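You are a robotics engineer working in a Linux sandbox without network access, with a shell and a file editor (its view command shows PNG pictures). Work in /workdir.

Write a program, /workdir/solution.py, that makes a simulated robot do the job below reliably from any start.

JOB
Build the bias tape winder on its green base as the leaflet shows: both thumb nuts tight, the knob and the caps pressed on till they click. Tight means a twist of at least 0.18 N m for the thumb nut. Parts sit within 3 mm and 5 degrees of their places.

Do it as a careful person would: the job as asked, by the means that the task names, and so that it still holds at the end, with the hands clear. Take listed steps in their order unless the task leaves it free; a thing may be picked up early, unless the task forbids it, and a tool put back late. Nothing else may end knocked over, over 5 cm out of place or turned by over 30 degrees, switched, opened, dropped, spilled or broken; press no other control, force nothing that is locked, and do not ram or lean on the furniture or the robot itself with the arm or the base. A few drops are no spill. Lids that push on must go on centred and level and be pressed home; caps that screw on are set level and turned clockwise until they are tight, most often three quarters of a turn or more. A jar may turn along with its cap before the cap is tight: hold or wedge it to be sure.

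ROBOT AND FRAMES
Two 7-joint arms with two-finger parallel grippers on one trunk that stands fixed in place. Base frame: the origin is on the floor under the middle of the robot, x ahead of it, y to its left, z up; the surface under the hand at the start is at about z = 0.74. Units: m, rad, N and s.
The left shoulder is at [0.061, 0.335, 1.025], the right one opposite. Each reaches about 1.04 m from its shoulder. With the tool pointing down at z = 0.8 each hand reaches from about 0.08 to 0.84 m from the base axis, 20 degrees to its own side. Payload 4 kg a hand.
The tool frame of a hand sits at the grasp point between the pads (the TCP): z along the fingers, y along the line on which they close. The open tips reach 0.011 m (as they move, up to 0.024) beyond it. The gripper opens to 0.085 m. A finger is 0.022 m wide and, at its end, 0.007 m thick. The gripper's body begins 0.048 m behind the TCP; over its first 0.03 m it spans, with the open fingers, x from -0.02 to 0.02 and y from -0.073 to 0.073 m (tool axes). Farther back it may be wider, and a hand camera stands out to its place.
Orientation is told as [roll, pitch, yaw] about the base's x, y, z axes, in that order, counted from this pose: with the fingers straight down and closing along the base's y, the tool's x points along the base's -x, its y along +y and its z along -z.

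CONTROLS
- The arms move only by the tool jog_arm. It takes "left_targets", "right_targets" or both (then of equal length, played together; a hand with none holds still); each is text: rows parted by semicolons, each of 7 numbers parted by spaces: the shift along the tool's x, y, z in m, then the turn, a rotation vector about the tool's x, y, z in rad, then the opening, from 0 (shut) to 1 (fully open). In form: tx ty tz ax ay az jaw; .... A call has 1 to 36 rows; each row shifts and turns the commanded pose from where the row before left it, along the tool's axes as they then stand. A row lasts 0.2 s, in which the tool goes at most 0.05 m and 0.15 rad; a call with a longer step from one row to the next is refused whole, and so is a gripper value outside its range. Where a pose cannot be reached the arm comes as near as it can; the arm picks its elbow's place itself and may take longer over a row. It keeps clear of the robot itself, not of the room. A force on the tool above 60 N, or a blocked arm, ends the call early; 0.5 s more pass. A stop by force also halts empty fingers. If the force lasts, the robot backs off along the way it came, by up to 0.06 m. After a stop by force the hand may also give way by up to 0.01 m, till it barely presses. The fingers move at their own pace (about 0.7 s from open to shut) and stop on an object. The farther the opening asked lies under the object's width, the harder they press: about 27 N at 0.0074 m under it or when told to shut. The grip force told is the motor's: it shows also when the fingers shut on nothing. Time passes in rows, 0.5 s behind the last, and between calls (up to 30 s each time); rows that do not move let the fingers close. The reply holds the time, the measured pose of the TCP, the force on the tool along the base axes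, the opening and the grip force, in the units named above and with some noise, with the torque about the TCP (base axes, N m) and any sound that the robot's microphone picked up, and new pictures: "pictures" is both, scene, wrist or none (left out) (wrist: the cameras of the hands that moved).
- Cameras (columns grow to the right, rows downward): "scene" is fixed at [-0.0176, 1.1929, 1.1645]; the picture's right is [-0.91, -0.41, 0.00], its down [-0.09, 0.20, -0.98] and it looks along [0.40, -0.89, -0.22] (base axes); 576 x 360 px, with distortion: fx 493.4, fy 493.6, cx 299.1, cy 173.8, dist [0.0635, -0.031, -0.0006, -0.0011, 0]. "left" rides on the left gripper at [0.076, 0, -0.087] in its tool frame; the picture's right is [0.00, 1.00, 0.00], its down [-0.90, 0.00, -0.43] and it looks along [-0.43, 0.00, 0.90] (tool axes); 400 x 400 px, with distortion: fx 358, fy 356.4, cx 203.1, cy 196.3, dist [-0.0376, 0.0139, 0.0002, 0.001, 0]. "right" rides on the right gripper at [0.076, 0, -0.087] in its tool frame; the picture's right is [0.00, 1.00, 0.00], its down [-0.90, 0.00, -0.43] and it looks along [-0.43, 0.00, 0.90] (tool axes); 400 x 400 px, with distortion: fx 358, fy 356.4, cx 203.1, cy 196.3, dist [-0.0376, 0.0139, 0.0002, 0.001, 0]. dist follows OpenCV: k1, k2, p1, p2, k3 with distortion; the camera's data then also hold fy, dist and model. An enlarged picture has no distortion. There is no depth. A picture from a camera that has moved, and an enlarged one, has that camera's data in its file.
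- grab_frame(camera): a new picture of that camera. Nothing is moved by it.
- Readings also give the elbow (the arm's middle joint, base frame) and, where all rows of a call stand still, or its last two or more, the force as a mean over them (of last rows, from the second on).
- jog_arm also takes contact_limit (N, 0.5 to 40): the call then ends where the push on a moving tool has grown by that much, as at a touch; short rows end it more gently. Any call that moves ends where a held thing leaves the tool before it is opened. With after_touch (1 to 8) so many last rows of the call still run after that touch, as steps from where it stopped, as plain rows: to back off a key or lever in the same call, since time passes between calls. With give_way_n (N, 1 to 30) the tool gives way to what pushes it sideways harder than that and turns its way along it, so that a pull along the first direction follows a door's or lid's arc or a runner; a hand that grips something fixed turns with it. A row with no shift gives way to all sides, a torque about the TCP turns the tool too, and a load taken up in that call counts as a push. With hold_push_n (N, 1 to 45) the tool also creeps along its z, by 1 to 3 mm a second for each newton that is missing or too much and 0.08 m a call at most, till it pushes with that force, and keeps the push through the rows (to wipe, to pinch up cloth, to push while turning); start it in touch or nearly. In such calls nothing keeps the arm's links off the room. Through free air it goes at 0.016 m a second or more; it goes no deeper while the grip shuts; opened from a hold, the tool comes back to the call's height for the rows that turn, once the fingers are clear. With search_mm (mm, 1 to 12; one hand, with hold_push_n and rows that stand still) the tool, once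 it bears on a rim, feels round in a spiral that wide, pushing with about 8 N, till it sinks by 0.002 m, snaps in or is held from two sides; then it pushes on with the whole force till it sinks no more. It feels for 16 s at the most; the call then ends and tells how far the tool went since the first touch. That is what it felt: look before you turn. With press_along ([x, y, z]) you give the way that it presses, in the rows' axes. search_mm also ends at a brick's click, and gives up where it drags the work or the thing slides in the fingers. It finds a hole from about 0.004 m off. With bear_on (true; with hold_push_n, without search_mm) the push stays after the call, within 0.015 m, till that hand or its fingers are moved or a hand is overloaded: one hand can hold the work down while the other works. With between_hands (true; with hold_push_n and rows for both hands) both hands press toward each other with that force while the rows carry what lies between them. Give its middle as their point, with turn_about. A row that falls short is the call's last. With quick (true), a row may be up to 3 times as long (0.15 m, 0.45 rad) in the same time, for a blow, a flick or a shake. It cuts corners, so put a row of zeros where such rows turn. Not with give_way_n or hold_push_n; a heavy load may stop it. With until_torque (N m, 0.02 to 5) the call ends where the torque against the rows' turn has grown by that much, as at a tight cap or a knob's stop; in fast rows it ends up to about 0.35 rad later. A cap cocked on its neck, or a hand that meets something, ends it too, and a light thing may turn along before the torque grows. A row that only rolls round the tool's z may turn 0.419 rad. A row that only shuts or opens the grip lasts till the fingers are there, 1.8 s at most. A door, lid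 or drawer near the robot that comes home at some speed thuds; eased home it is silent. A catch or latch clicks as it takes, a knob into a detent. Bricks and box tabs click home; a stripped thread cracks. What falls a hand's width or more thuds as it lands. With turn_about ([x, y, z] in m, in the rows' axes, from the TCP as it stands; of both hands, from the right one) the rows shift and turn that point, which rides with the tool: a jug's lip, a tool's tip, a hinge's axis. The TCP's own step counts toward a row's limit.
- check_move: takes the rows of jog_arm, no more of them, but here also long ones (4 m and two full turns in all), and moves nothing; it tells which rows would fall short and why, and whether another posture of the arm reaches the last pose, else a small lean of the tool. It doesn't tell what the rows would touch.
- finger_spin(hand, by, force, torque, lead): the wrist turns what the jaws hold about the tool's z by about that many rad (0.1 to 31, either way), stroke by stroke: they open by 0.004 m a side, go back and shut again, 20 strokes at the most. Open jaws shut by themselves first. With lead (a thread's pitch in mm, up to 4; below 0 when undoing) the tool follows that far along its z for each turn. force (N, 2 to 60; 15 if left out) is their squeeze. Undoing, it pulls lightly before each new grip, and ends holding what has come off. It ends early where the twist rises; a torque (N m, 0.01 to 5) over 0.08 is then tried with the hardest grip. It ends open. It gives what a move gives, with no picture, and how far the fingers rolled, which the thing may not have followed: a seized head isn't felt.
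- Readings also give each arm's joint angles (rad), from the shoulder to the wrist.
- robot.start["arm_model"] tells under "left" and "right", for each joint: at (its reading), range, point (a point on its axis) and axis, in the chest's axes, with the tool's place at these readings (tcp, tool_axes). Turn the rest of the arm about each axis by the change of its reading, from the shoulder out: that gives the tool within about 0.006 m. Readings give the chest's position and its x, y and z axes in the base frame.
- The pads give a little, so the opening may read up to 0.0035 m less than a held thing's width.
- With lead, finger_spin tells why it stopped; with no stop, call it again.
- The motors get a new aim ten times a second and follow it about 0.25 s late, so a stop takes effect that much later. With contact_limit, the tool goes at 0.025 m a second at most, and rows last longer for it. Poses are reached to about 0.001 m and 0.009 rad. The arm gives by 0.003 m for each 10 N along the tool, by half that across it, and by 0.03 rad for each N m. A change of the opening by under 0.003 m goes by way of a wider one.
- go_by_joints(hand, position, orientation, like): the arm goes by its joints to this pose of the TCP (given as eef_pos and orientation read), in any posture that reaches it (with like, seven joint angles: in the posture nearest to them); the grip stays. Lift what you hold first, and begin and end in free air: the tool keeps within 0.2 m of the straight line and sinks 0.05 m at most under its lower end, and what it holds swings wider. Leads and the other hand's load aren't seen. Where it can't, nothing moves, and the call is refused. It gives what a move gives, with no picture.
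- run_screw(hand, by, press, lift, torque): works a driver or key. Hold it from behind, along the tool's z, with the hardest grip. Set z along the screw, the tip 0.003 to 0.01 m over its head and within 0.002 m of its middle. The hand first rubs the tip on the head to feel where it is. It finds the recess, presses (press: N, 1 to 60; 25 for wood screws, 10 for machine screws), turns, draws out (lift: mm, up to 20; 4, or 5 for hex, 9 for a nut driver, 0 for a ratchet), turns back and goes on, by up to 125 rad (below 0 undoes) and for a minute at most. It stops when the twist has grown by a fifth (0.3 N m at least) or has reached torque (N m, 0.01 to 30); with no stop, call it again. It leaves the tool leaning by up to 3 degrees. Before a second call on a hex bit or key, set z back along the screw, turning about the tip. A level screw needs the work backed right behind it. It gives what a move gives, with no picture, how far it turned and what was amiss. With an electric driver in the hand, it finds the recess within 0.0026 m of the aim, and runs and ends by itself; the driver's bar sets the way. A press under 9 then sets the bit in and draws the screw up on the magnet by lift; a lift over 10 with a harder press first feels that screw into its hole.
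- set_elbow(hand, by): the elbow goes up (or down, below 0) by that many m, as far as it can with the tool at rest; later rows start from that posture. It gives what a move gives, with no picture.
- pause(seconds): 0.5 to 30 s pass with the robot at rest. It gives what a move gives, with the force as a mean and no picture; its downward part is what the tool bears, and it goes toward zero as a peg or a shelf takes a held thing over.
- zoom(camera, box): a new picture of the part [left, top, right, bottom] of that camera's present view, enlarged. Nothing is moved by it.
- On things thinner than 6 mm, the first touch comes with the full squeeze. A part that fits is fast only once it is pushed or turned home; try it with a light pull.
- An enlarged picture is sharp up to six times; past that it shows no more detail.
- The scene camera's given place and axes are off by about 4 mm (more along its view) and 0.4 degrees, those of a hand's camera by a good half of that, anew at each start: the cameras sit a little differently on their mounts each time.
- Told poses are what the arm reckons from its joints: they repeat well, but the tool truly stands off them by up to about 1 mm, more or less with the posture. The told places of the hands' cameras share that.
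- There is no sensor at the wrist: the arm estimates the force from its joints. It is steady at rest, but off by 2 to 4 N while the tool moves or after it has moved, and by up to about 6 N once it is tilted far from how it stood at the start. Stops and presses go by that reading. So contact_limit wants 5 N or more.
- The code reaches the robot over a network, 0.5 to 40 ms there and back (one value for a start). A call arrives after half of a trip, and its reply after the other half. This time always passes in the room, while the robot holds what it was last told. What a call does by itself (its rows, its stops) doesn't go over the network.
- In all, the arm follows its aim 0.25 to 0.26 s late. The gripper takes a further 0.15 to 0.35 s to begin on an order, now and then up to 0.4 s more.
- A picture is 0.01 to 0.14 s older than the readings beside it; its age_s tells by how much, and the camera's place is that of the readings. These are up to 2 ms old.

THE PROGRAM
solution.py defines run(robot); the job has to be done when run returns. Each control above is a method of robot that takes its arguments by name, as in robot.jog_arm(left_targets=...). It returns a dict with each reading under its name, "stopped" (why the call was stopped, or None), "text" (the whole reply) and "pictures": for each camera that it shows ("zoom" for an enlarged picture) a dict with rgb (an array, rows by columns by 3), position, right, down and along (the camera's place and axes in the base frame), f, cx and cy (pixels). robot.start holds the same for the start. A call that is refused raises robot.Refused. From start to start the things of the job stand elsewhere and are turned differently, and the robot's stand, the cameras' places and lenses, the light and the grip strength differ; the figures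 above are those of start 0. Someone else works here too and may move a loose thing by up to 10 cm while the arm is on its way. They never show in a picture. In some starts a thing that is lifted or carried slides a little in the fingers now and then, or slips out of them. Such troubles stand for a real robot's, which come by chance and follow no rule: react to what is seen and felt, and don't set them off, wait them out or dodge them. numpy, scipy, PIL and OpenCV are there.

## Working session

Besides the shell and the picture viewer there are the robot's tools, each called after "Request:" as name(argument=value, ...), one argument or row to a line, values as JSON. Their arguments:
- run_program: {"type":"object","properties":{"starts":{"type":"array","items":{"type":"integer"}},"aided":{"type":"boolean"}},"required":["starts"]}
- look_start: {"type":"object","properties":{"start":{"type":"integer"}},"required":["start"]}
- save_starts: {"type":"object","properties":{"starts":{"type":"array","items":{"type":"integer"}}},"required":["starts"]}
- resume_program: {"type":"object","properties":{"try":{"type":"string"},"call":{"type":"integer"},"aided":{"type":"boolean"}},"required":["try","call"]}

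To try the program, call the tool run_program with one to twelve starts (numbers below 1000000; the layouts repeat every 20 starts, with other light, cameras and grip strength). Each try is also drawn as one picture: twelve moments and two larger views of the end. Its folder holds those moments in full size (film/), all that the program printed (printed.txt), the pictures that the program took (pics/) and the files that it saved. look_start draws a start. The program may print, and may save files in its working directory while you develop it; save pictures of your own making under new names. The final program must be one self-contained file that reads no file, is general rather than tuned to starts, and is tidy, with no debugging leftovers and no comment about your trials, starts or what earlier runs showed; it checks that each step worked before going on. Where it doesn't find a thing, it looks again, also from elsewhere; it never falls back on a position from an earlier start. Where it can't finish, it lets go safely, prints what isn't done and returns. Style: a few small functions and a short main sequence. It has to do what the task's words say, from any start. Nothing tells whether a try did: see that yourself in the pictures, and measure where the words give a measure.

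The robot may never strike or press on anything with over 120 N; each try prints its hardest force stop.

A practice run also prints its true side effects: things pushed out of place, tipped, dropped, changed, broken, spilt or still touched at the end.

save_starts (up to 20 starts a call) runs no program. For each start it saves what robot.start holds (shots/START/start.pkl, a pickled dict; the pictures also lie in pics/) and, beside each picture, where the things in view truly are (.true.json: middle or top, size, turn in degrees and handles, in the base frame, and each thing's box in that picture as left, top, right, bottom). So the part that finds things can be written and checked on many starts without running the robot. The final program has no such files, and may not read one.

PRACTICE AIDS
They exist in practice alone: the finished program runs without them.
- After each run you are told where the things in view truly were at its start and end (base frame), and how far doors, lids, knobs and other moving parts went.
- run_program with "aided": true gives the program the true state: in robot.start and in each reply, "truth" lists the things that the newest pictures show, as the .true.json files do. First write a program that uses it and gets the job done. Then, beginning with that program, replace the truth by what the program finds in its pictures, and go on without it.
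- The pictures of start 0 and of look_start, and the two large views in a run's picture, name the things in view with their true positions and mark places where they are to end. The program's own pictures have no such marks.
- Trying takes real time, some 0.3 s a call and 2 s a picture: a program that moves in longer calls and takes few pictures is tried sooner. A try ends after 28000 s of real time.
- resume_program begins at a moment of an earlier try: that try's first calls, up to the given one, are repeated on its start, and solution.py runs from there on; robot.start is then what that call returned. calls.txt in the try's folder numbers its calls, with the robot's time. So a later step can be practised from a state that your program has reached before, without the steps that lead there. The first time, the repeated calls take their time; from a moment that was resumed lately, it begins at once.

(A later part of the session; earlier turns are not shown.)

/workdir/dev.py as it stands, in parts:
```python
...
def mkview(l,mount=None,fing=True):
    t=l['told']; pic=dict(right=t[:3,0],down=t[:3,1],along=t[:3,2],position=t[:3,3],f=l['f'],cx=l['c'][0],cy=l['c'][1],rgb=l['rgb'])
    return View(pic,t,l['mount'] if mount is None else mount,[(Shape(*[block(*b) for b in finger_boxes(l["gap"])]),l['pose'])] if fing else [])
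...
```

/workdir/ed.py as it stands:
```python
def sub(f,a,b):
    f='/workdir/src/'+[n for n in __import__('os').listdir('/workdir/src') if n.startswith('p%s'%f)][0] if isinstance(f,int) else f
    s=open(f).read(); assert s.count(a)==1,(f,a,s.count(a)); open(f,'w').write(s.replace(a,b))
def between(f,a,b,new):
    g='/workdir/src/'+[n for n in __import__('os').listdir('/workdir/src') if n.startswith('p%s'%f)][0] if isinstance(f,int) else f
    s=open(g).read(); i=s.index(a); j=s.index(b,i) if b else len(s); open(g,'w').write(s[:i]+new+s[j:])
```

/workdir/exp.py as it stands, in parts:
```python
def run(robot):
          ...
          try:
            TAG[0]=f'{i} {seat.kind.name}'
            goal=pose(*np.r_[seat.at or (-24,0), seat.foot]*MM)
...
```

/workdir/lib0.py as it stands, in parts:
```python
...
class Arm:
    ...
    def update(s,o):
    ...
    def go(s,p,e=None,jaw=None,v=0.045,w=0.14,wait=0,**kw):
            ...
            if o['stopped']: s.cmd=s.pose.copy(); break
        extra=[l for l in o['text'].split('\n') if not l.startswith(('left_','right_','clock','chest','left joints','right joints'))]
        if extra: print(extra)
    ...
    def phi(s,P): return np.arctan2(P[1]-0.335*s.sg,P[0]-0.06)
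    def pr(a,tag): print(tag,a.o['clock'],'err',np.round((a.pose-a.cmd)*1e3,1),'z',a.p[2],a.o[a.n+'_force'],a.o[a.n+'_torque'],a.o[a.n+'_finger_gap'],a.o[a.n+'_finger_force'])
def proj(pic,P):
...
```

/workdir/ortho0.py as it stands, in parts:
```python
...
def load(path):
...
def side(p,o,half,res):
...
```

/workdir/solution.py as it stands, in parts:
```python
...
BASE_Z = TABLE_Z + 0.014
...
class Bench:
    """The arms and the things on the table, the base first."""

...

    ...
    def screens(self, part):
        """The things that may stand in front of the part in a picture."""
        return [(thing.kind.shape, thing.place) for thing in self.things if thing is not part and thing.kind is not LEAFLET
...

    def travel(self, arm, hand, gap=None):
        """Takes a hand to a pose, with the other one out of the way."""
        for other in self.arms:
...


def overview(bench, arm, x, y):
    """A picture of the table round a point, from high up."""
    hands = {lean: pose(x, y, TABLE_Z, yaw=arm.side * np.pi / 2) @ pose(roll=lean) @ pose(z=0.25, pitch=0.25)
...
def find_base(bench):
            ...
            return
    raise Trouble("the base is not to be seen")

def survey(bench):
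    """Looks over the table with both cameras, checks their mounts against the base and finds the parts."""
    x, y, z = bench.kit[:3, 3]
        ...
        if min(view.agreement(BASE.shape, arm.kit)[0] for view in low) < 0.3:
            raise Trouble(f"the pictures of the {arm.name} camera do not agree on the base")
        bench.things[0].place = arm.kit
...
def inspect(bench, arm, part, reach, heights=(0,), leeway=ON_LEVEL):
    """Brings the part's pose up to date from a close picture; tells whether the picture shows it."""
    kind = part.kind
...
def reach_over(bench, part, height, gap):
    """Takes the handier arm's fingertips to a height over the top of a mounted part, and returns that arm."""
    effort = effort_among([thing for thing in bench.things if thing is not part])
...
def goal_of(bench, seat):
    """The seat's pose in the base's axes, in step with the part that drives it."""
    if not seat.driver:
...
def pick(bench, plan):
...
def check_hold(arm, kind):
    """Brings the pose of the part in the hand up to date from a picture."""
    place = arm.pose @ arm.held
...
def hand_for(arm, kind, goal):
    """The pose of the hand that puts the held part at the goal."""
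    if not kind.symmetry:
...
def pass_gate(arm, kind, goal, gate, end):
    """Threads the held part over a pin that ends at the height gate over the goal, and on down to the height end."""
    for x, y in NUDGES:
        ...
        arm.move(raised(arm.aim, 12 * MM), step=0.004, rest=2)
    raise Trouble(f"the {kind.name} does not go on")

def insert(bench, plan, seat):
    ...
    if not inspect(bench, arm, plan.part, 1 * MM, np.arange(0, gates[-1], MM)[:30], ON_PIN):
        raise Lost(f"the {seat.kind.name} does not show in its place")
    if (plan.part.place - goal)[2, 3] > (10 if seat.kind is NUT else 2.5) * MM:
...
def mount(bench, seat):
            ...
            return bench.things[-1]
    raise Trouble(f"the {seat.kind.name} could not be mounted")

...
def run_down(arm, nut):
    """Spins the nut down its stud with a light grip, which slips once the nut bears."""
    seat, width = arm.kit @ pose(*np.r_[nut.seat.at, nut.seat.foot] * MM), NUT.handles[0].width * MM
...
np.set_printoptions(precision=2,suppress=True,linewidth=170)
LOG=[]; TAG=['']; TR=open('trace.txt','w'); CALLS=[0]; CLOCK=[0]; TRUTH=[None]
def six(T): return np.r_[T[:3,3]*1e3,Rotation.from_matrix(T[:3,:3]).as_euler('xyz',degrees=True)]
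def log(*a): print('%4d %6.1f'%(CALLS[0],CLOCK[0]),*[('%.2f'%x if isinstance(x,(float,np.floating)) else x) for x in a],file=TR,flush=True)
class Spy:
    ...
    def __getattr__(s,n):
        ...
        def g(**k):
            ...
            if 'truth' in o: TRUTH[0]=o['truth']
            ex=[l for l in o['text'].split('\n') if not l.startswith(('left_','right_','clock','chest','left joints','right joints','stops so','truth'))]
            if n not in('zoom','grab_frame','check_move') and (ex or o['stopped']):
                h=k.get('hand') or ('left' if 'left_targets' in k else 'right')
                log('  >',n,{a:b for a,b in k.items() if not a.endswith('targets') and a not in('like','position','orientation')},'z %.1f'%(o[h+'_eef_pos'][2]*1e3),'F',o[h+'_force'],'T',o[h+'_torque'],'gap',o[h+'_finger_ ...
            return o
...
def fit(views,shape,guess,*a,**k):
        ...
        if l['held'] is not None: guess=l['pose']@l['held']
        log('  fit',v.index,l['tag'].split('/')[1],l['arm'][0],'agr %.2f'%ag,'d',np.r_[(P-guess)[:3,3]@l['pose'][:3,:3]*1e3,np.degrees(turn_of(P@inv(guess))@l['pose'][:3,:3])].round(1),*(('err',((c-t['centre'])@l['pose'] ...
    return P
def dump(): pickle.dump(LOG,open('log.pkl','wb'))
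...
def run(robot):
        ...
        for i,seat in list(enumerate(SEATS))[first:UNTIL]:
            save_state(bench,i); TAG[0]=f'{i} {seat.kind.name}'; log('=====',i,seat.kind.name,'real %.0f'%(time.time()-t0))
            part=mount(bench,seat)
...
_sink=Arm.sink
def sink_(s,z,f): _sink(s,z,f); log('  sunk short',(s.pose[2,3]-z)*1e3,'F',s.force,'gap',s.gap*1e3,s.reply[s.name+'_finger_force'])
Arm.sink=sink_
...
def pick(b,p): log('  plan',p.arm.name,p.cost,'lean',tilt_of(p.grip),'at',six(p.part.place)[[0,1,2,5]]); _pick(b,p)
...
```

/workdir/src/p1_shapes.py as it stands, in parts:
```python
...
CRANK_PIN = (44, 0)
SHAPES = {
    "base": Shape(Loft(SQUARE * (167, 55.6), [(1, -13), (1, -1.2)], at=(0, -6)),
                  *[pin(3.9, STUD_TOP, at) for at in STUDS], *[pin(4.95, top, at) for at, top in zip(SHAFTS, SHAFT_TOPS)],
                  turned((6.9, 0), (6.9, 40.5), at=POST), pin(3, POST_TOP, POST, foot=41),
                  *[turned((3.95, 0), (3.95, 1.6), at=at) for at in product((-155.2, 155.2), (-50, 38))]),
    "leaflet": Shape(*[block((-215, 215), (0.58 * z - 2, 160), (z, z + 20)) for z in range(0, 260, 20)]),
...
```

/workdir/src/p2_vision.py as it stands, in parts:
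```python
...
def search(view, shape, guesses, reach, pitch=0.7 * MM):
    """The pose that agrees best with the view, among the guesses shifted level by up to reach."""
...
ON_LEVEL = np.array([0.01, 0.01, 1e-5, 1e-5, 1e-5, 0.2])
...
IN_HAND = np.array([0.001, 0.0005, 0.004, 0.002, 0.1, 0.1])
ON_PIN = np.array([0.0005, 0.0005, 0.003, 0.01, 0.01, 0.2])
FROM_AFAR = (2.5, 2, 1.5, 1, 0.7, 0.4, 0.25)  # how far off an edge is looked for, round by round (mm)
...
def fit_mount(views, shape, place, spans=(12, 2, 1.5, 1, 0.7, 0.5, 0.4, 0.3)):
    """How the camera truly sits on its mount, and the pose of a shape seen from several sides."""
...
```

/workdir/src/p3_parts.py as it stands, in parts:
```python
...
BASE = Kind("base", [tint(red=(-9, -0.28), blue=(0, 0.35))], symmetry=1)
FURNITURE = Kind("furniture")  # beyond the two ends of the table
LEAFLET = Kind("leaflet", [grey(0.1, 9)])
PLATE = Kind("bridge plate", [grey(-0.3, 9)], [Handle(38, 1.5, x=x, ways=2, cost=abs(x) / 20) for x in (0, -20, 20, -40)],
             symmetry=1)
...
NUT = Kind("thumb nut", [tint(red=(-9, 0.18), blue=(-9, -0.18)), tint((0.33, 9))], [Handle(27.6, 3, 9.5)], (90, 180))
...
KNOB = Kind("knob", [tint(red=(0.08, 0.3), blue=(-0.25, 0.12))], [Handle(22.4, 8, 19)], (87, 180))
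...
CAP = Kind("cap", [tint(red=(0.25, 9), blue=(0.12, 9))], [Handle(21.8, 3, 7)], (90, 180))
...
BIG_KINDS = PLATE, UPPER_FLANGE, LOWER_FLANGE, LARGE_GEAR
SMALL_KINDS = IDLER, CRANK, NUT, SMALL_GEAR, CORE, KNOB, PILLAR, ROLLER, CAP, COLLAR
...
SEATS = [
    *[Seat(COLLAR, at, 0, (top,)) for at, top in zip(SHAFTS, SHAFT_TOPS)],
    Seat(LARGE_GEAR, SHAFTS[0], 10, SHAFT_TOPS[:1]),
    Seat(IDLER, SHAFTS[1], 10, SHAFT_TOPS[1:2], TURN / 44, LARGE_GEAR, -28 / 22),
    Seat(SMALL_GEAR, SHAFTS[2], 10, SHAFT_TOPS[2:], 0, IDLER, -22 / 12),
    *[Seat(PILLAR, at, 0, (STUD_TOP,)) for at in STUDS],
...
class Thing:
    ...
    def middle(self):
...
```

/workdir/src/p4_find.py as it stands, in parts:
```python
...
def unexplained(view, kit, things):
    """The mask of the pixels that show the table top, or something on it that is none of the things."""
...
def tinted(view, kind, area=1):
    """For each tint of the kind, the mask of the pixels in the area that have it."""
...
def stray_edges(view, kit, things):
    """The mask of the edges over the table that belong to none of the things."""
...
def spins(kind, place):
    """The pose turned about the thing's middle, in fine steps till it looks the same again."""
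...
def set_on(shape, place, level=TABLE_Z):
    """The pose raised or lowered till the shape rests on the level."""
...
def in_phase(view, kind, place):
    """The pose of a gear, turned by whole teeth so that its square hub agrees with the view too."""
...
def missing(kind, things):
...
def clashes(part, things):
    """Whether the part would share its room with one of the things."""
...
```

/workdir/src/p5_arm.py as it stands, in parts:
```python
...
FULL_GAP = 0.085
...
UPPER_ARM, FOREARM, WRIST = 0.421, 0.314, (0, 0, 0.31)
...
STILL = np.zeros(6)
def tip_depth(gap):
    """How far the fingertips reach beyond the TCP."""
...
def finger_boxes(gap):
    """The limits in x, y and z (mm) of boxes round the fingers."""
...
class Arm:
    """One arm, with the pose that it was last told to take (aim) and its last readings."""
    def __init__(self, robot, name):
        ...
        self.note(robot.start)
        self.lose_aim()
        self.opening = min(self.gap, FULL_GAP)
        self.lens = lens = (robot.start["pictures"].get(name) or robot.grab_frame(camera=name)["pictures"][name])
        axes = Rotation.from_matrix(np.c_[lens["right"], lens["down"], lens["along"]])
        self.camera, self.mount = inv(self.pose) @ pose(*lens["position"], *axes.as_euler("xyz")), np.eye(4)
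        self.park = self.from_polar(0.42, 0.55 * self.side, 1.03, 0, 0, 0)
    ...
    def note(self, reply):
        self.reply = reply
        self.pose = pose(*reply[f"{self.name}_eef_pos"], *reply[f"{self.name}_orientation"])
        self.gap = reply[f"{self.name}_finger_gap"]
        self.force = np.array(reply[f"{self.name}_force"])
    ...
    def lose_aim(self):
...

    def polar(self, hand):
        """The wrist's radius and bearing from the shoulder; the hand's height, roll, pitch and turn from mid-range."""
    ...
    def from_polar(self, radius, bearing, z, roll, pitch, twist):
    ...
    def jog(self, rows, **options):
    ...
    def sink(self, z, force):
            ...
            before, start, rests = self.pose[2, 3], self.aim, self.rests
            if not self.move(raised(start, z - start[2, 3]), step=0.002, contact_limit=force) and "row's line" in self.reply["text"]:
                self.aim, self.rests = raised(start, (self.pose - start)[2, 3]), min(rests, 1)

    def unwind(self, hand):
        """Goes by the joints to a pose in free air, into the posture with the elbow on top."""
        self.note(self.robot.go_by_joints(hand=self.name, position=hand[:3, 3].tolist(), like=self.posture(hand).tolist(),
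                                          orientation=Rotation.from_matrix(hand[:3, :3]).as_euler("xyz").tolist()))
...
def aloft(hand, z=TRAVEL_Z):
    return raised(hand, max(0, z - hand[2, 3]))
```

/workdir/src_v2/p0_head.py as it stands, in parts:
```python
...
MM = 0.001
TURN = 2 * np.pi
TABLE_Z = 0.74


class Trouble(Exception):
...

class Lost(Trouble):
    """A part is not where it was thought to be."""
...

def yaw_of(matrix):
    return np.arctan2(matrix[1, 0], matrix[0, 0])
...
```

```bash
cd /workdir && cat > src/p6_plan.py <<'E'
# ---------------------------------------------------------------- choosing grips

PALM = 0.048          # from the TCP
FINGER_ROOM = 0.011   # how much wider than a part the fingers open
BODY_BOXES = [((-21, 21), (-45, 45), (48, 80)), ((-40, 40), (-45, 45), (78, 150)), ((-70, 70), (-70, 70), (150, 360)),
              ((-98, -20), (-22, 22), (68, 150))]
BODY_CORNERS = np.array([corner for box in BODY_BOXES for corner in product(*box)]) * MM


@dataclass
class Plan:
    cost: float
    arm: Arm
    part: Thing
    width: float
    grip: np.ndarray      # the pose of the hand in the part's axes
    goal: np.ndarray      # the pose of the part in the base's axes
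    drop: float           # how far over the goal the part is let go


def every_way(count=24):
    return [pose(yaw=way * TURN / count) for way in range(count)]


def top_grips(kind, leans=(0, -0.2, 0.2, -0.4, 0.4, 0.6)):
    """The cost, the width and the pose of the hand in the part's axes for each way to hold it from above."""
    for handle, lean in product(kind.handles, leans):
        tips = pose(handle.x * MM, 0, (handle.tip + 11 * abs(np.sin(lean))) * MM)
        hand = pose(pitch=lean) @ pose(z=tip_depth(handle.width * MM))
        for way in every_way(handle.ways):
            yield handle.cost + 4 * abs(lean), handle.width * MM, tips @ way @ hand


def side_grips(kind):
    """Likewise for the ways to hold it by its waist, from any side."""
    handle = kind.handles[-1]
    waist = pose(handle.x * MM, 0, handle.waist * MM)
    for lean, across in product(np.arange(-2.8, 2.85, 0.1), (-6, -3, 0, 3, 6)) if handle.waist else ():
        hand = pose(pitch=lean) @ pose(across * MM, 0, tip_depth(handle.width * MM) - 3 * MM)
        for way in every_way():
            yield 2 + abs(across) / 6, handle.width * MM, waist @ way @ hand


def hand_boxes(gap):
    return np.array(finger_boxes(gap) + BODY_BOXES) * MM


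def room(boxes, place, cloud):
    """How far the boxes, in this pose, keep from the cloud of points."""
    local = apply(inv(place), cloud)
    local = local[np.all(np.abs(local) < np.abs(boxes).max((0, 2)) + 0.03, axis=1)][:, None]
    return np.maximum(boxes[..., 0] - local, local - boxes[..., 1]).max(2).min(initial=1)


def effort_among(things):
    """A function that tells how hard it is for an arm to have its hand in a pose among the things."""
    clouds, known = [thing.cloud for thing in things], {}

    def effort(arm, hand, gap):
        strain = max(arm.strain(hand), arm.strain(aloft(hand)))
        if strain > 1.2 or apply(hand, WRIST)[0] < 0.2:
            return np.inf
        key = (hand.round(4) + 0).tobytes(), gap
        if key not in known:
            over_table = apply(hand, BODY_CORNERS)[:, 2].min() - TABLE_Z - 0.012
            rooms = np.array([over_table] + [room(hand_boxes(gap), hand, cloud) for cloud in clouds])
            known[key] = 3 * np.exp(-rooms / (3 * MM)).sum()
        return strain + known[key] + 0.1 * arm.parked

    return effort


def overhang(kind, place, grip, width):
    """How far the fingertips reach below the part; infinite where the hand would lie too flat."""
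    hand = place @ grip
    if hand[2, 2] < 0.3 or abs(hand[2, 1]) > 0.25:
        return np.inf
    tips = apply(hand, list(product((-0.011, 0.011), (-width / 2, width / 2), [-tip_depth(width)])))
    return max(0, apply(place, kind.shape.corners)[:, 2].min() - tips[:, 2].min() + 0.9 * MM)


def best_plan(arms, things, part, grips, goals, pin=0.0):
    """The easiest way for one hand to take the part to one of the goals, or None.

    The palm has to stay over a pin that stands so high in the goal.
    """
    effort = effort_among([thing for thing in things if thing is not part])
    picks = [(cost + effort(arm, part.place @ grip, width + FINGER_ROOM), arm, width, grip)
             for cost, width, grip in grips if not overhang(part.kind, part.place, grip, width) for arm in arms]
    limit, best = 9, None
    for cost, arm, width, grip in sorted(picks, key=lambda pick: pick[0]):
        for goal in goals if cost < limit else ():
            below = overhang(part.kind, goal, grip, width)
            if below < 8 * MM:
                drop = max(below, pin + 4 * MM - (goal @ grip - goal)[2, 3] - PALM)
                hand = raised(things[0].place @ goal @ grip, drop)
                twist = abs(arm.polar(hand) - arm.polar(part.place @ grip))[5]
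                total = cost + effort(arm, hand, width + FINGER_ROOM) + below / (3 * MM) + twist / 20
                if total < limit:
                    limit, best = total, Plan(total, arm, part, width, grip, goal, drop)
    return best


def plan_to_seat(arms, things, part, seat, goal):
    pin = 0 if seat.kind is PLATE else (seat.gates[0] - seat.foot) * MM
    goals = [goal @ way for way in every_way(part.kind.symmetry or 24)]
    return best_plan(arms, things, part, top_grips(part.kind), goals, pin)


def free_spots(things, part):
    """Spots on the table with room for the part, in the base's axes: the roomy and near ones first."""
    back = inv(things[0].place)
    cloud = apply(back, np.concatenate([thing.cloud for thing in things if thing is not part]))[:, :2]
    spots = [(x, y) for x in np.arange(-0.35, 0.36, 0.05) for y in (-0.115, -0.06, 0, 0.06, 0.115, 0.16)
             if abs(x) > 0.17 or abs(y) > 0.1]
    rooms = {spot: norm(cloud - spot, axis=1).min() - part.kind.shape.radius for spot in spots}
    return sorted((spot for spot in spots if rooms[spot] > 0.012),
                  key=lambda spot: norm(apply(back, part.middle)[:2] - spot) - 5 * min(rooms[spot], 0.04))


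def plan_detour(arms, things, part):
    """A way to stand the part on a free spot, or else to lay it there so that it can be stood up next."""
    kind, spots = part.kind, free_spots(things, part)
    grips = [*top_grips(kind, (0, -0.3, 0.3, 0.6, 0.8)), *side_grips(kind)]
    laid = [pose(roll=np.radians(tilt), yaw=yaw) @ way for tilt in kind.topples[:1]
            for yaw in np.linspace(-np.pi, 0, 5) for way in every_way(kind.symmetry or 24)]
    for turns, some in product((every_way(), laid), (spots[:2], spots[2:14:3])):
        goals = [set_on(kind.shape, pose(*spot) @ turn @ pose(*-kind.shape.middle), TABLE_Z - BASE_Z)
                 for spot in some for turn in turns]
        plan = best_plan(arms, things, part, grips, goals)
        if plan:
            return plan
    raise Trouble(f"no hand can get at the {kind.name}")


E
cat > src/p7_task.py <<'E'
# ---------------------------------------------------------------- looking round

OVERVIEW = [(-0.07, 0.08), (-0.07, 0.33), (0.16, 0.33), (0.14, 0.08)]  # from the base, each arm to its own side


class Bench:
    """The arms and the things on the table, the base first."""

    def __init__(self, robot):
        self.arms = [Arm(robot, "left"), Arm(robot, "right")]
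        self.things = []
        self.examined = []  # the parts that have been looked for closely, each where it was expected

    @property
    def kit(self):
        return self.things[0].place

    def loose(self, kind):
        return [thing for thing in self.things if thing.kind is kind and not thing.seat]

    def mounted(self, kind):
        return next(thing for thing in self.things if thing.kind is kind and thing.seat)

    def arm_near(self, y):
        return self.arms[int(y < 0)]

    def screens(self, part):
        """The things that may stand in front of the part in a picture."""
        return [(thing.kind.shape, thing.place) for thing in self.things
                if thing is not part and thing.kind not in (LEAFLET, FURNITURE)
                and norm(thing.middle - part.middle) < thing.kind.shape.radius + part.kind.shape.radius + 0.03]

    def travel(self, arm, hand, gap=None):
        """Takes a hand to a pose, with the other one out of the way."""
        for other in self.arms:
            if other is not arm and not other.parked:
                other.travel(other.park)
        arm.travel(hand, gap)


def overview(bench, arm, x, y):
    """A picture of the table round a point, from high up."""
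    hands = {lean: pose(x, y, TABLE_Z, yaw=arm.side * np.pi / 2) @ pose(roll=lean) @ pose(z=0.25, pitch=0.25)
             for lean in np.arange(-0.5, 0.51, 0.05)}
    bench.travel(arm, arm.easiest(hands), FULL_GAP)
    return arm.look()


def close_view(bench, part, twist):
    """An enlarged picture of where the part is thought to be, with the wrist turned so far."""
    x, y, _ = part.middle
    arm = bench.arm_near(y)
    bearing = arm.polar(pose(x, y))[1]
    hands = {lean: aloft(pose(x, y, TABLE_Z, 0, lean, bearing + np.pi) @ pose(z=0.16, yaw=twist), TABLE_Z + 0.16)
             for lean in np.arange(-0.2, 0.61, 0.05)}
    bench.travel(arm, arm.easiest(hands), FULL_GAP)
    return arm.look(part.middle, part.kind.shape.radius + 0.03, bench.screens(part))


def find_base(bench):
    for arm in bench.arms:
        arm.unwind(arm.park)
    for x, y in product((0.48, 0.62, 0.36), (0.05, -0.2, 0.25)):
        view = overview(bench, bench.arm_near(y), x, y)
        agreement, place = max(spot(view, BASE, tinted(view, BASE), BASE_Z), key=lambda pair: pair[0], default=(0, None))
        if agreement > 0.35:
            bench.things += [Thing(BASE, place), Thing(FURNITURE, place)]
            return
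    raise Trouble("the base is not to be seen")


def survey(bench):
    """Looks over the table with both cameras, checks their mounts against the base and finds the parts."""
    x, y, z = bench.kit[:3, 3]
    views = []
    for arm in bench.arms:
        high, low = [overview(bench, arm, x + dx, y + dy * arm.side) for dx, dy in OVERVIEW], []
        for yaw in (0, np.pi):
            bench.travel(arm, pose(x, y, z + 0.16, yaw=yaw + 0.25 * arm.side))
            low.append(arm.look())
        arm.mount, arm.kit = fit_mount([high[0], high[-1], *low], BASE.shape, bench.kit)
        for view in high + low:
            view.camera = view.told @ arm.mount
        if min(view.agreement(BASE.shape, arm.kit) for view in low) < 0.3:
            raise Trouble(f"the pictures of the {arm.name} camera do not agree on the base")
        bench.things[0].place = arm.kit
        views += high
    identify(views, bench.kit, bench.things)
    for seat in SEATS:
        if missing(seat.kind, bench.things):
            look_for(bench, seat.kind, bench.kit[:2, 3])


def examine(bench, part):
    """Looks from three sides for a part near where it is expected; adds it to the things if it is there."""
    if sum(other.kind is part.kind and norm(other.middle - part.middle) < 0.015 for other in bench.examined) > 1:
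        return False
    bench.examined.append(part)
    views = [close_view(bench, part, twist) for twist in (-2, 0, 2)]
    found = Thing(part.kind, locate(views, part))
    agreements = [view.agreement(part.kind.shape, found.place) for view in views]
    there = np.mean(agreements) > 0.38 and min(agreements) > 0.2 and not clashes(found, bench.things)
    if there:
        bench.things.append(found)
    return there


def look_for(bench, kind, near):
    """Looks for a missing part, first round a point and then all over the table."""
    kit, things = bench.kit, bench.things
    grid = [kit[:2, 3] + step for step in product((-0.11, 0.04, 0.19), (-0.38, -0.22, -0.05, 0.05, 0.22, 0.38))]
    for x, y in [near, *sorted(grid, key=lambda point: norm(point - near))]:
        view = overview(bench, bench.arm_near(y), x, y)
        masks = [mask for known in (things, things[1:]) for mask in tinted(view, kind, unexplained(view, kit, known))]
        found = spot(view, kind, masks + [stray_edges(view, kit, things)], topples=kind.topples)
        tried = []
        for agreement, place in sorted(found, key=lambda pair: -pair[0]):
            part = Thing(kind, place)
            if agreement > 0.2 and len(tried) < 3 and not clashes(part, tried):
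                tried.append(part)
                if examine(bench, part):
                    return
    raise Trouble(f"a {kind.name} is not to be found")


def find_again(bench, part):
    bench.things.remove(part)
    if not examine(bench, part):
        look_for(bench, part.kind, part.middle[:2])


def inspect(bench, arm, part, reach, heights=(0,), leeway=ON_LEVEL):
    """Brings the part's pose up to date from a close picture; tells whether the picture shows it."""
    kind = part.kind
    view = arm.look(part.middle + (0, 0, np.mean(heights)), kind.shape.radius + reach + np.ptp(heights) / 3,
                    bench.screens(part))
    guesses = [raised(spun, height) for height in heights
               for spun in (spins(kind, part.place) if kind.symmetry > 1 and len(heights) == 1 else [part.place])]
    place = in_phase(view, kind, fit([view], kind.shape, search(view, kind.shape, guesses, reach), leeway))
    shows = view.agreement(kind.shape, place) > 0.33
    if shows:
        part.place = place
    return shows


def reach_over(bench, part, height, gap):
    """Takes the handier arm's fingertips to a height over the top of a mounted part, and returns that arm."""
    effort = effort_among([thing for thing in bench.things if thing is not part])
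    x, y, z = part.place[:3, 3] + (0, 0, part.kind.shape.high[2] + tip_depth(gap))
    ways = [(arm, pose(x, y, z, yaw=yaw_of(arm.aim) + turn), abs(turn) / 20)
            for arm in bench.arms for turn in np.arange(-6, 6) * TURN / 12]
    arm, hand, _ = min(ways, key=lambda way: effort(way[0], way[1], gap) + way[2])
    bench.travel(arm, raised(hand, height), gap)
    return arm


# ---------------------------------------------------------------- handling parts

TOUCH = 9          # N
LIFT = 0.05        # clears every loose part, wherever it has been put
CLEARANCE = 0.015
NUDGES = [(0, 0), (0, 0), (1.5, 0), (-1.5, 0), (0, 1.5), (0, -1.5), (3, 0), (-3, 0)]  # mm


def approach(bench, plan):
    """Takes the open hand over the part; tells whether the part lies as the plan has it."""
    part, expected = plan.part, plan.part.place
    bench.travel(plan.arm, raised(part.place @ plan.grip, LIFT), plan.width + FINGER_ROOM)
    if not inspect(bench, plan.arm, part, 8 * MM):
        raise Lost(f"the {part.kind.name} is not where it was")
    return apart(part.place, expected) < 5 * MM and norm(turn_of(inv(expected) @ part.place)) < 0.12


def grasp(plan):
    arm, part = plan.arm, plan.part
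    hand = part.place @ plan.grip
    arm.move(raised(hand, LIFT - 5 * MM), hand, step=0.005, rest=1, contact_limit=TOUCH)
    if apart(arm.pose, hand) > 3 * MM:
        raise Lost(f"the fingers met something at the {part.kind.name}")
    arm.set_opening(plan.width - part.kind.squeeze * MM)
    if abs(arm.gap - plan.width) > 4 * MM:
        raise Lost(f"the fingers missed the {part.kind.name}")
    arm.held = inv(arm.pose) @ part.place
    arm.held[1, 3] = inv(plan.grip)[1, 3]


def carry(bench, plan, place):
    """Takes the held part to a pose, rising as far as the things on the way demand."""
    arm, shape, hand = plan.arm, plan.part.kind.shape, place @ plan.grip
    cloud = np.concatenate([thing.cloud for thing in bench.things if thing is not plan.part])
    box, way = np.c_[shape.low, shape.high][None], [raised(arm.aim, LIFT)]
    for stage in arm.arc(way[0], at_height(hand, way[0][2, 3]), 0.029, 0.13):
        stage = at_height(stage, way[-1][2, 3])
        while stage[2, 3] < 0.98 and min(room(box, stage @ arm.held, cloud), room(hand_boxes(arm.gap), stage, cloud)) < CLEARANCE:
            stage = raised(stage, 4 * MM)
        way += [at_height(way[-1], stage[2, 3]), stage] if stage[2, 3] > way[-1][2, 3] + MM else [stage]
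    if max(map(arm.strain, way)) > 2 or not arm.move(*way, hand, step=0.03, rest=2):
        arm.travel(hand)


def check_hold(arm, kind):
    """Brings the pose of the part in the hand up to date from a picture."""
    place = arm.pose @ arm.held
    view = arm.look(apply(place, kind.shape.middle), kind.shape.radius + 8 * MM)
    place = search(view, kind.shape, [raised(place, slide) for slide in np.arange(-12, 8, 0.8) * MM], 0.8 * MM)
    place = fit([view], kind.shape, place, IN_HAND, FROM_AFAR, arm.pose)
    if view.agreement(kind.shape, place) < 0.3:
        raise Trouble(f"the {kind.name} does not sit in the fingers as it should")
    arm.held = inv(arm.pose) @ place


def hand_for(arm, kind, goal):
    """The pose of the hand that puts the held part at the goal."""
    if not kind.symmetry:
        goal = goal @ pose(yaw=yaw_of(inv(goal) @ arm.aim @ arm.held))
    return goal @ inv(arm.held)


def pass_gate(arm, kind, goal, gate, end):
    """Threads the held part over a pin that ends at the height gate over the goal, and on down to the height end."""
    for x, y in NUDGES:
        check_hold(arm, kind)
        hand = hand_for(arm, kind, nudged(goal, apply(pose(yaw=yaw_of(arm.aim)), (x * MM, y * MM, 0))))
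        arm.move(raised(hand, gate + 5 * MM), step=0.004, rest=2)
        arm.sink(hand[2, 3] + end, TOUCH)
        if arm.pose[2, 3] - hand[2, 3] < gate - 4 * MM:
            return
        arm.move(raised(arm.aim, 12 * MM), step=0.004, rest=2)
    raise Trouble(f"the {kind.name} does not go on")


def let_go(arm):
    arm.held = None
    arm.set_opening(arm.gap + FINGER_ROOM)
    arm.move(raised(arm.aim, 0.04), step=0.015, rest=2)


def insert(bench, plan, seat):
    """Puts the held part on its pin, and looks how far down it has gone."""
    arm, goal = plan.arm, plan.arm.kit @ plan.goal
    gates = (np.array(seat.gates) - seat.foot) * MM
    carry(bench, plan, raised(goal, gates[0] + CLEARANCE))
    for gate, end in zip(gates, [*gates[1:] + CLEARANCE, plan.drop]):
        pass_gate(arm, seat.kind, goal, gate, end)
    let_go(arm)
    plan.part.place = goal
    if not inspect(bench, arm, plan.part, 1 * MM, np.arange(0, gates[-1], MM)[:30], ON_PIN):
        raise Lost(f"the {seat.kind.name} does not show in its place")


def set_down(bench, plan, place):
    """Puts the held part down on the table; it has to be looked at anew after that."""
    carry(bench, plan, raised(place, CLEARANCE))
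    plan.arm.sink((place @ plan.grip)[2, 3], TOUCH)
    let_go(plan.arm)
    plan.part.place = place


def attempt(bench, plan, seat):
    """Takes a part to its seat, or to a free spot if the seat is None. Whatever happens, the bench knows where it ends."""
    arm, part = plan.arm, plan.part
    try:
        if not approach(bench, plan):
            return
        grasp(plan)
        try:
            if seat:
                return insert(bench, plan, seat)
            set_down(bench, plan, raised(arm.kit @ plan.goal, plan.drop))
        except Trouble as trouble:
            print(f"{trouble}; putting it back")
            set_down(bench, plan, part.place)
    except Lost as loss:
        print(f"{loss}; looking for it")
        if arm.held is not None:
            part.place = set_on(part.kind.shape, arm.pose @ arm.held, BASE_Z)
        let_go(arm)
    find_again(bench, part)


def goal_of(bench, seat):
    """The seat's pose in the base's axes, in step with the part that drives it."""
    if not seat.driver:
        return pose(*np.r_[seat.at, seat.foot] * MM)
    driver = bench.mounted(seat.driver)
    inspect(bench, reach_over(bench, driver, 0.02, FULL_GAP), driver, 1.5 * MM)
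    place = inv(bench.kit) @ driver.place
    x, y = np.array(seat.at) * MM if seat.at else apply(place, np.r_[CRANK_PIN, 0] * MM)[:2]
    ahead = wrapped(yaw_of(place) - driver.seat.yaw, TURN / driver.kind.symmetry)
    return pose(x, y, seat.foot * MM, yaw=seat.yaw + seat.ratio * ahead)


def sits(part, goal):
    """Whether the part is on its pin and all the way down; a nut only as far as its thread lets it."""
    error = inv(goal) @ part.place
    return norm(error[:2, 3]) < 3 * MM and error[2, 3] < (10 if part.kind is NUT else 5) * MM and tilt_of(error) < 0.1


def mount(bench, seat):
    """Puts a part on the seat and returns it; begins anew where a step fails."""
    for _ in range(10):
        goal, parts = goal_of(bench, seat), bench.loose(seat.kind)
        plans = [plan_to_seat(bench.arms, bench.things, part, seat, goal) for part in parts]
        if all(plans):
            attempt(bench, min(plans, key=lambda plan: plan.cost - 300 * plan.part.place[2, 3]), seat)
        else:
            attempt(bench, plan_detour(bench.arms, bench.things, parts[plans.index(None)]), None)
        for part in bench.loose(seat.kind):
            if sits(part, bench.kit @ goal):
                part.seat = seat
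                return part
    raise Trouble(f"the {seat.kind.name} could not be mounted")


# ---------------------------------------------------------------- fastening

LEAD = 1.25       # mm a turn
TIGHTEN = 0.3     # N m
STROKE = 4.8      # rad


def run_down(arm, nut, seat):
    """Spins the nut down its stud with a light grip, which slips once the nut bears."""
    way, width = max(0, (nut.place - seat)[2, 3]), NUT.handles[0].width * MM
    hand = nudged(arm.aim, (seat - arm.aim)[:3, 3] + (0, 0, way + 6 * MM + tip_depth(width)))
    hand = arm.from_polar(*arm.polar(hand)[:5], STROKE / 2)
    arm.move(raised(hand, 0.02), rest=2)
    arm.sink(hand[2, 3], TOUCH)
    descent = LEAD * MM * STROKE / TURN
    for _ in range(round(way / descent)):
        for arm.opening, row in ((width - 4 * MM, (0, 0, descent, 0, 0, STROKE)), (width + 8 * MM, (0, 0, 0, 0, 0, -STROKE))):
            if not arm.jog([STILL] + [np.array(row) / 12] * 12):
                return


def twist_home(arm):
    """Turns on with a hard grip; tells whether the twist rose as far as asked."""
    for _ in range(3):
        text = arm.note(arm.robot.finger_spin(hand=arm.name, by=6, force=50, torque=TIGHTEN, lead=LEAD))["text"]
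        arm.lose_aim()
        if "torque asked for" in text or any(float(twist) > TIGHTEN for twist in re.findall(r"about ([\d.]+) N m", text)):
            return True
    return False


def tighten(bench, nut):
    """Turns the nut till it feels tight and is seen to lie on the plate."""
    for _ in range(3):
        arm = reach_over(bench, nut, 0.015, NUT.handles[0].width * MM + FINGER_ROOM)
        seat = arm.kit @ goal_of(bench, nut.seat)
        run_down(arm, nut, seat)
        tight = twist_home(arm)
        let_go(arm)
        nut.place = seat
        if inspect(bench, arm, nut, 1 * MM, np.arange(10) * MM, ON_PIN) and tight and apart(nut.place, seat) < 2.5 * MM:
            return
    raise Trouble("a thumb nut does not get tight")


def press_home(bench, last):
    """Presses the knob and the caps with shut fingers, the one put on last first, till each has clicked in."""
    parts = [last] + [thing for thing in bench.things if thing.seat and thing.kind in (KNOB, CAP) and thing is not last]
    for force, part in product((20, 30, 40), parts):
        arm = reach_over(bench, part, 0.008, 0)
        above = arm.aim
        arm.move(raised(above, -0.007))
        arm.jog([STILL] * 6, hold_push_n=force)
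        arm.lose_aim()
        arm.move(raised(above, 0.025), step=0.015, rest=2)
        if sum(hand.sounds.count("snap") - hand.sounds.count("pop") for hand in bench.arms) >= len(parts):
            return
    raise Trouble(f"the {last.kind.name} did not click in")


# ---------------------------------------------------------------- the job

def withdraw(bench):
    """Lets go of what the hands hold, as low as they can, and takes them out of the way."""
    for arm in bench.arms:
        try:
            if arm.held is not None:
                arm.sink(TABLE_Z, TOUCH)
                let_go(arm)
            arm.travel(arm.park)
        except (Trouble, Lost, arm.robot.Refused) as trouble:
            print(trouble)


def run(robot):
    bench, done = Bench(robot), 0
    try:
        find_base(bench)
        survey(bench)
        for seat in SEATS:
            part = mount(bench, seat)
            if seat.kind is NUT:
                tighten(bench, part)
            if seat.kind in (KNOB, CAP):
                press_home(bench, part)
            done += 1
        print("the winder is built")
    except (Trouble, robot.Refused) as trouble:
        print(f"giving up: {trouble}")
        print("not done:", ", ".join(seat.kind.name for seat in SEATS[done:]))
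    withdraw(bench)
E
python - <<'E'
from ed import *
sub(0,'TABLE_Z = 0.74\n','TABLE_Z = 0.74\nBASE_Z = TABLE_Z + 0.014\n')
sub(0,'class Lost(Trouble):','class Lost(Exception):')
sub(0,'def yaw_of','''def at_height(matrix, z):
    return raised(matrix, z - matrix[2, 3])


def yaw_of''')
sub(5,'''                self.lose_aim()
                return False
''','''                self.lose_aim()
                if self.held is not None and "left the tool" in reply["text"]:
                    raise Lost(f"a part has slipped out of the {self.name} hand")
                return False
''')
sub(5,'''    def polar(self''','''    def easiest(self, hands):
        """Of poses listed by their lean, the one that is easy to reach with little lean."""
        return hands[min(hands, key=lambda lean: self.strain(aloft(hands[lean])) + 3 * abs(lean))]

    def polar(self''')
sub(5,'raised(start, z - start[2, 3])','at_height(start, z)')
sub(5,'raised(start, (self.pose - start)[2, 3])','at_height(start, self.pose[2, 3])')
sub(5,'    return raised(hand, max(0, z - hand[2, 3]))','    return at_height(hand, max(z, hand[2, 3]))')
E
cat > hooks.py <<'E'

# ---- development hooks
import pickle, time, traceback, os
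np.set_printoptions(precision=2,suppress=True,linewidth=170)
LOG=[]; TAG=['']; TR=open('trace.txt','w'); CALLS=[0]; CLOCK=[0]; TRUTH=[None]; T0=time.time()
def six(T): return np.r_[T[:3,3]*1e3,Rotation.from_matrix(T[:3,:3]).as_euler('xyz',degrees=True)].round(1)
def log(*a): print('%4d %6.1f'%(CALLS[0],CLOCK[0]),*[('%.2f'%x if isinstance(x,(float,np.floating)) else x) for x in a],file=TR,flush=True)
class Spy:
    def __init__(s,r): s.r=r; s.start=r.start; s.Refused=r.Refused
    def __getattr__(s,n):
        f=getattr(s.r,n)
        def g(**k):
            CALLS[0]+=1
            try: o=f(**k)
            except s.Refused as e: log('  REFUSED',n,e); raise
            CLOCK[0]=o.get('clock',CLOCK[0])
            if 'truth' in o: TRUTH[0]=o['truth']
            ex=[l for l in o['text'].split('\n') if not l.startswith(('left_','right_','clock','chest','left joints','right joints','stops so','truth'))]
            if n not in('zoom','grab_frame','check_move') and (ex or o['stopped'] or (n=='go_by_joints' and CALLS[0]>3)):
                h=k.get('hand') or ('left' if 'left_targets' in k else 'right')
                log('  >',n,{a:b for a,b in k.items() if not a.endswith('targets') and a not in('like','position','orientation')},'z %.1f'%(o[h+'_eef_pos'][2]*1e3),'F',o[h+'_force'],'T',o[h+'_torque'],'gap',o[h+'_finger_gap']*1e3,o[h+'_finger_force'],' | '.join(ex).replace('the force on the tool changed by as much as was asked','CONTACT').replace("; the commanded pose now lies on the row's line, as far along as the tool got",'')[:400])
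            return o
        return g
_print=print
def print(*a,**k):
    if 'file' not in k: log('!!',*a)
    _print(*a,**k)
_look=Arm.look
def look_(self,*a,**k):
    v=_look(self,*a,**k)
    LOG.append(dict(tag=TAG[0]+'/'+traceback.extract_stack()[-2].name,arm=self.name,pose=self.pose,gap=self.gap,mount=self.mount,told=v.told,f=v.f,c=v.centre,rgb=v.rgb,clock=CLOCK[0],call=CALLS[0],kit=self.kit,held=self.held,truth=TRUTH[0],fits=[],things=[(t.kind.name,t.place) for t in BENCH[0].things]))
    v.index=len(LOG)-1
    return v
Arm.look=look_
def truth_near(l,n,c):
    T=[t for t in (l['truth'] or []) if (n in t['name'])]
    return min(T,key=lambda t:norm(c-t['centre'])) if T else None
_fit=fit
def fit(views,shape,guess,*a,**k):
    P=_fit(views,shape,guess,*a,**k); v=views[0]
    if traceback.extract_stack()[-2].name not in('spot','locate'):
        n=[n for n,s in SHAPES.items() if s is shape][0]; ag=v.agreement(shape,P); l=LOG[v.index]; l['fits'].append((n,guess,P))
        c=apply(P,shape.middle); t=truth_near(l,n,c)
        if l['held'] is not None: guess=l['pose']@l['held']
        log('  fit',v.index,l['tag'].split('/')[1],l['arm'][0],'agr %.2f'%ag,'d',np.r_[(P-guess)[:3,3]@l['pose'][:3,:3]*1e3,np.degrees(turn_of(P@inv(guess))@l['pose'][:3,:3])].round(1),*(('err',((c-t['centre'])@l['pose'][:3,:3]*1e3).round(1),'tilt',t['tilt']) if t else ()))
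    return P
_locate=locate
def locate(views,part):
    P=_locate(views,part); sh=part.kind.shape; c=apply(P,sh.middle); t=truth_near(LOG[-1],part.kind.name,c)
    for v in views: LOG[v.index]['fits'].append((part.kind.name,part.place,P))
    log('  locate',views[0].index,part.kind.name,'from',(part.middle*1e3).round(),'at',(c*1e3).round(),'tilt %.0f'%np.degrees(tilt_of(P)),'agr',np.array([v.agreement(sh,P) for v in views]),*(('err',((c-t['centre'])*1e3).round(1),'tilt',t['tilt']) if t else ()))
    return P
KINDS={k.name:k for k in (BASE,LEAFLET,FURNITURE)+BIG_KINDS+SMALL_KINDS}; ALLSEATS=list(SEATS); BENCH=[None]
def save_state(b,i):
    st=dict(i=i,calls=CALLS[0],things=[(t.kind.name,t.place,ALLSEATS.index(t.seat) if t.seat else None) for t in b.things],arms=[{k:v for k,v in vars(a).items() if k not in('robot','reply','lens')}|dict(lens={k:v for k,v in a.lens.items() if k!='rgb'}) for a in b.arms])
    STATES[CALLS[0]]=pickle.dumps(st)
STATES={}; RESUME=None; UNTIL=99
_Bench=Bench
def Bench(robot):
    if not RESUME: BENCH[0]=_Bench(robot); return BENCH[0]
    st=pickle.loads(pickle.load(open(f'/workdir/runs/{RESUME[0]}/states.pkl','rb'))[RESUME[1]]); b=_Bench.__new__(_Bench); b.arms=[]; b.examined=[]
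    for d in st['arms']:
        a=Arm.__new__(Arm); vars(a).update(d); a.robot=robot; b.arms.append(a)
    b.things=[Thing(KINDS[n],P,None if s is None else ALLSEATS[s]) for n,P,s in st['things']]; CALLS[0]=st['calls']; BENCH[0]=b
    return b
_goal_of=goal_of
def goal_of(b,seat):
    if traceback.extract_stack()[-2].name=='mount': save_state(b,ALLSEATS.index(seat)); log('  state')
    return _goal_of(b,seat)
_mount=mount
def mount(b,seat):
    i=ALLSEATS.index(seat)
    if i>=UNTIL: raise Trouble('until')
    TAG[0]=f'{i} {seat.kind.name}'; log('=====',i,seat.kind.name,'real %.0f'%(time.time()-T0))
    p=_mount(b,seat); log('mounted',seat.kind.name,six(inv(b.kit)@p.place)); return p
_sink=Arm.sink
def sink_(s,z,f): _sink(s,z,f); log('  sunk short',(s.pose[2,3]-z)*1e3,'F',s.force,'gap',s.gap*1e3,s.reply[s.name+'_finger_force'])
Arm.sink=sink_
_attempt=attempt
def attempt(b,p,seat):
    log('  plan' if seat else '  DETOUR',p.arm.name,p.cost,'leans',np.array([tilt_of(p.part.place@p.grip),tilt_of(p.goal@p.grip)]),'drop %.0f'%(p.drop*1e3),'at',six(p.part.place),'to',six(p.goal)); _attempt(b,p,seat)
_identify=identify
def identify(v,k,t): _identify(v,k,t); log('found',len(t)-3,[six(a.kit)[[0,1,5]] for a in BENCH[0].arms])
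_run=run; AFTER=lambda b:None
def run(robot):
    robot=Spy(robot)
    try:
        if RESUME:
            b=Bench(robot)
            for seat in ALLSEATS[sum(bool(t.seat) for t in b.things):UNTIL]:
                part=mount(b,seat)
                if seat.kind is NUT: tighten(b,part)
                if seat.kind in (KNOB,CAP): press_home(b,part)
        else: _run(robot)
        AFTER(BENCH[0])
    except Exception: log(traceback.format_exc()); _print(traceback.format_exc()[-500:])
    finally: pickle.dump(LOG,open('log.pkl','wb')); pickle.dump(STATES,open('states.pkl','wb'))
E
cat > t20.py <<'E'
from dev import *
KINDS={k.name:k for k in (BASE,LEAFLET)+BIG_KINDS+SMALL_KINDS}
class R: pass
C=pickle.load(open('v/drops.pkl','rb'))
for i,c in enumerate(C):
    if len(c['close'])<2 or i%2!=int(sys.argv[1]): continue
    r=R(); r.start=pickle.load(open(f"shots/{c['s']}/start.pkl",'rb')); arms=[Arm(r,'left'),Arm(r,'right')]
    k=KINDS[c['name']]; V=[mkview(l) for l in c['close']]; t=c['t']
    th=[Thing(KINDS[n],P) for n,P in c['over']['things']]; th.append(Thing(FURNITURE,th[0].place))
    part=Thing(k,pose(*t['centre'],yaw=np.radians(t['yaw']))@pose(*-k.shape.middle)); part.place=locate(V,part); cl=clashes(part,th); th.append(part)
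    seat=[s for s in SEATS if s.kind is k][0]; t0=time.time()
    p=plan_to_seat(arms,th,part,seat,pose(*np.r_[seat.at or (-24,0),seat.foot]*MM)); w='direct'
    if not p:
        try: p=plan_detour(arms,th,part); w='detour'
        except Trouble: w='NONE'
    print(i,k.name,'t',t['tilt'],'clash'*int(cl),w,'%.0fs'%(time.time()-t0),*((p.arm.name,round(p.cost,1),np.array([tilt_of(part.place@p.grip),tilt_of(p.goal@p.grip),tilt_of(p.goal)]),round(p.drop*1e3)) if p else ()),flush=True)
E
export OMP_NUM_THREADS=1 OPENBLAS_NUM_THREADS=1; (timeout 570 python t20.py 0 > v/o0.txt 2>&1 & timeout 570 python t20.py 1 > v/o1.txt 2>&1; wait); cat v/o0.txt v/o1.txt | sort -k2,3 -s
```

```text
6 bridge pillar t 90  detour 3s left 8.0 [0.03 0.03 1.57] 0
24 bridge pillar t 90  detour 4s right 8.0 [0.57 1.   0.  ] 0
42 bridge pillar t 90  detour 2s left 7.5 [0.27 0.27 1.57] 0
60 bridge pillar t 90  detour 6s right 8.4 [0.47 1.1  0.  ] 1
80 bridge pillar t 0  direct 1s left 0.2 [0. 0. 0.] 0
98 bridge pillar t 90  detour 4s right 7.6 [0.47 1.1  0.  ] 0
114 bridge pillar t 90  detour 3s right 4.0 [0.47 1.1  0.  ] 0
132 bridge pillar t 90  detour 1s left 4.7 [1.07 0.5  0.  ] 0
7 bridge pillar t 90  detour 3s left 6.0 [0.67 0.9  0.  ] 0
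97 bridge pillar t 90  detour 2s right 6.4 [0.37 1.2  0.  ] 0
62 bridge plate t 8  direct 0s left 4.9 [0.4 0.4 0. ] 0
116 bridge plate t 6  direct 0s left 0.2 [0.09 0.   0.  ] 0
43 bridge plate t 5  direct 0s right 0.7 [0.11 0.   0.  ] 0
81 bridge plate t 4  direct 0s right 0.2 [0.05 0.   0.  ] 0
99 bridge plate t 174  direct 0s left 0.5 [0. 0. 0.] 0
66 crank arm t 90  detour 3s right 3.0 [0.4 1.2 0. ] 0
11 crank arm t 90  detour 6s right 3.1 [0.4 1.2 0. ] 0
85 crank arm t 0  direct 1s left 0.2 [0. 0. 0.] 0
119 crank arm t 16  direct 1s right 0.7 [0.28 0.   0.  ] 0
10 guide roller t 90  detour 5s left 3.8 [0.47 1.1  0.  ] 0
84 guide roller t 90  NONE 4s
118 guide roller t 90  NONE 6s
29 guide roller t 90  detour 1s left 5.0 [0.97 0.6  0.  ] 0
65 guide roller t 90  detour 3s right 5.6 [0.67 0.9  0.  ] 0
4 idler gear t 11  direct 2s left 0.1 [0.17 0.   0.  ] 0
58 idler gear t 13  direct 1s left 0.9 [0.11 0.2  0.  ] 0
95 idler gear t 8  direct 2s left 0.1 [0.14 0.   0.  ] 0
129 idler gear t 13  direct 2s left 0.2 [0.22 0.   0.  ] 0
49 knob t 87  detour 4s left 5.6 [0.52 1.   0.  ] 0
38 large gear t 11  direct 1s right 0.1 [0.19 0.   0.  ] 0
112 large gear t 137  direct 1s left 0.3 [0.05 0.   0.  ] 0
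128 large gear t 0  direct 1s right 0.1 [0. 0. 0.] 0
3 large gear t 135  direct 1s left 1.1 [0.17 0.   0.  ] 0
21 large gear t 9  direct 1s left 0.1 [0.17 0.   0.  ] 0
12 lower reel flange t 10  direct 1s right 0.2 [0.19 0.   0.  ] 0
120 lower reel flange t 21  direct 0s right 0.7 [0.38 0.   0.  ] 0
138 lower reel flange t 0  direct 1s right 0.2 [0. 0. 0.] 0
67 lower reel flange t 127  direct 0s left 0.3 [0.51 0.   0.  ] 0
14 reel core t 29  direct 0s left 1.1 [0.49 0.   0.  ] 0
88 reel core t 90  detour 2s left 2.0 [0.23 0.23 1.57] 0
69 reel core t 166  direct 1s right 1.4 [0.03 0.2  0.  ] 0
40 small gear t 15  direct 1s left 0.5 [0.26 0.   0.  ] 0
78 small gear t 110  detour 5s left 8.2 [0.76 1.2  0.  ] 0
130 small gear t 99  detour 3s right 3.1 [0.72 1.   0.  ] 0
5 small gear t 0  direct 1s left 0.5 [0. 0. 0.] 0
0 thrust collar t 0  direct 2s right 0.9 [0. 0. 0.] 0
18 thrust collar t 0  direct 1s left 0.6 [0. 0. 0.] 0
36 thrust collar t 0  direct 1s left 0.4 [0. 0. 0.] 0
54 thrust collar t 90  detour 3s left 4.8 [0.23 0.23 1.57] 0
56 thrust collar t 40 clash direct 1s left 1.1 [0. 0. 0.] 0
1 thrust collar t 90  detour 4s left 3.7 [0.1  0.13 1.57] 0
19 thrust collar t 0  direct 1s right 0.3 [0. 0. 0.] 0
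35 thrust collar t 180  direct 1s left 0.4 [0. 0. 0.] 0
73 thrust collar t 180  direct 1s left 1.4 [0. 0. 0.] 0
75 thrust collar t 0  direct 1s left 2.8 [0.16 0.2  0.  ] 0
109 thrust collar t 0  direct 1s left 0.4 [0. 0. 0.] 0
28 thumb nut t 90 clash NONE 8s
64 thumb nut t 180  detour 7s right 4.5 [0.64 0.93 1.57] 3
82 thumb nut t 170  detour 7s right 8.0 [0.77 0.63 1.57] 0
134 thumb nut t 47  direct 0s left 2.5 [0.64 0.2  0.  ] 0
9 thumb nut t 180  NONE 14s
27 thumb nut t 90  NONE 4s
63 thumb nut t 0  direct 1s left 0.7 [0. 0. 0.] 0
135 thumb nut t 0  direct 1s left 2.0 [0. 0. 0.] 0
140 upper reel flange t 16  direct 1s right 0.1 [0.28 0.   0.  ] 0
15 upper reel flange t 6  direct 1s right 0.2 [0.1 0.  0. ] 0
123 upper reel flange t 18  direct 1s left 0.7 [0.32 0.   0.  ] 0
```

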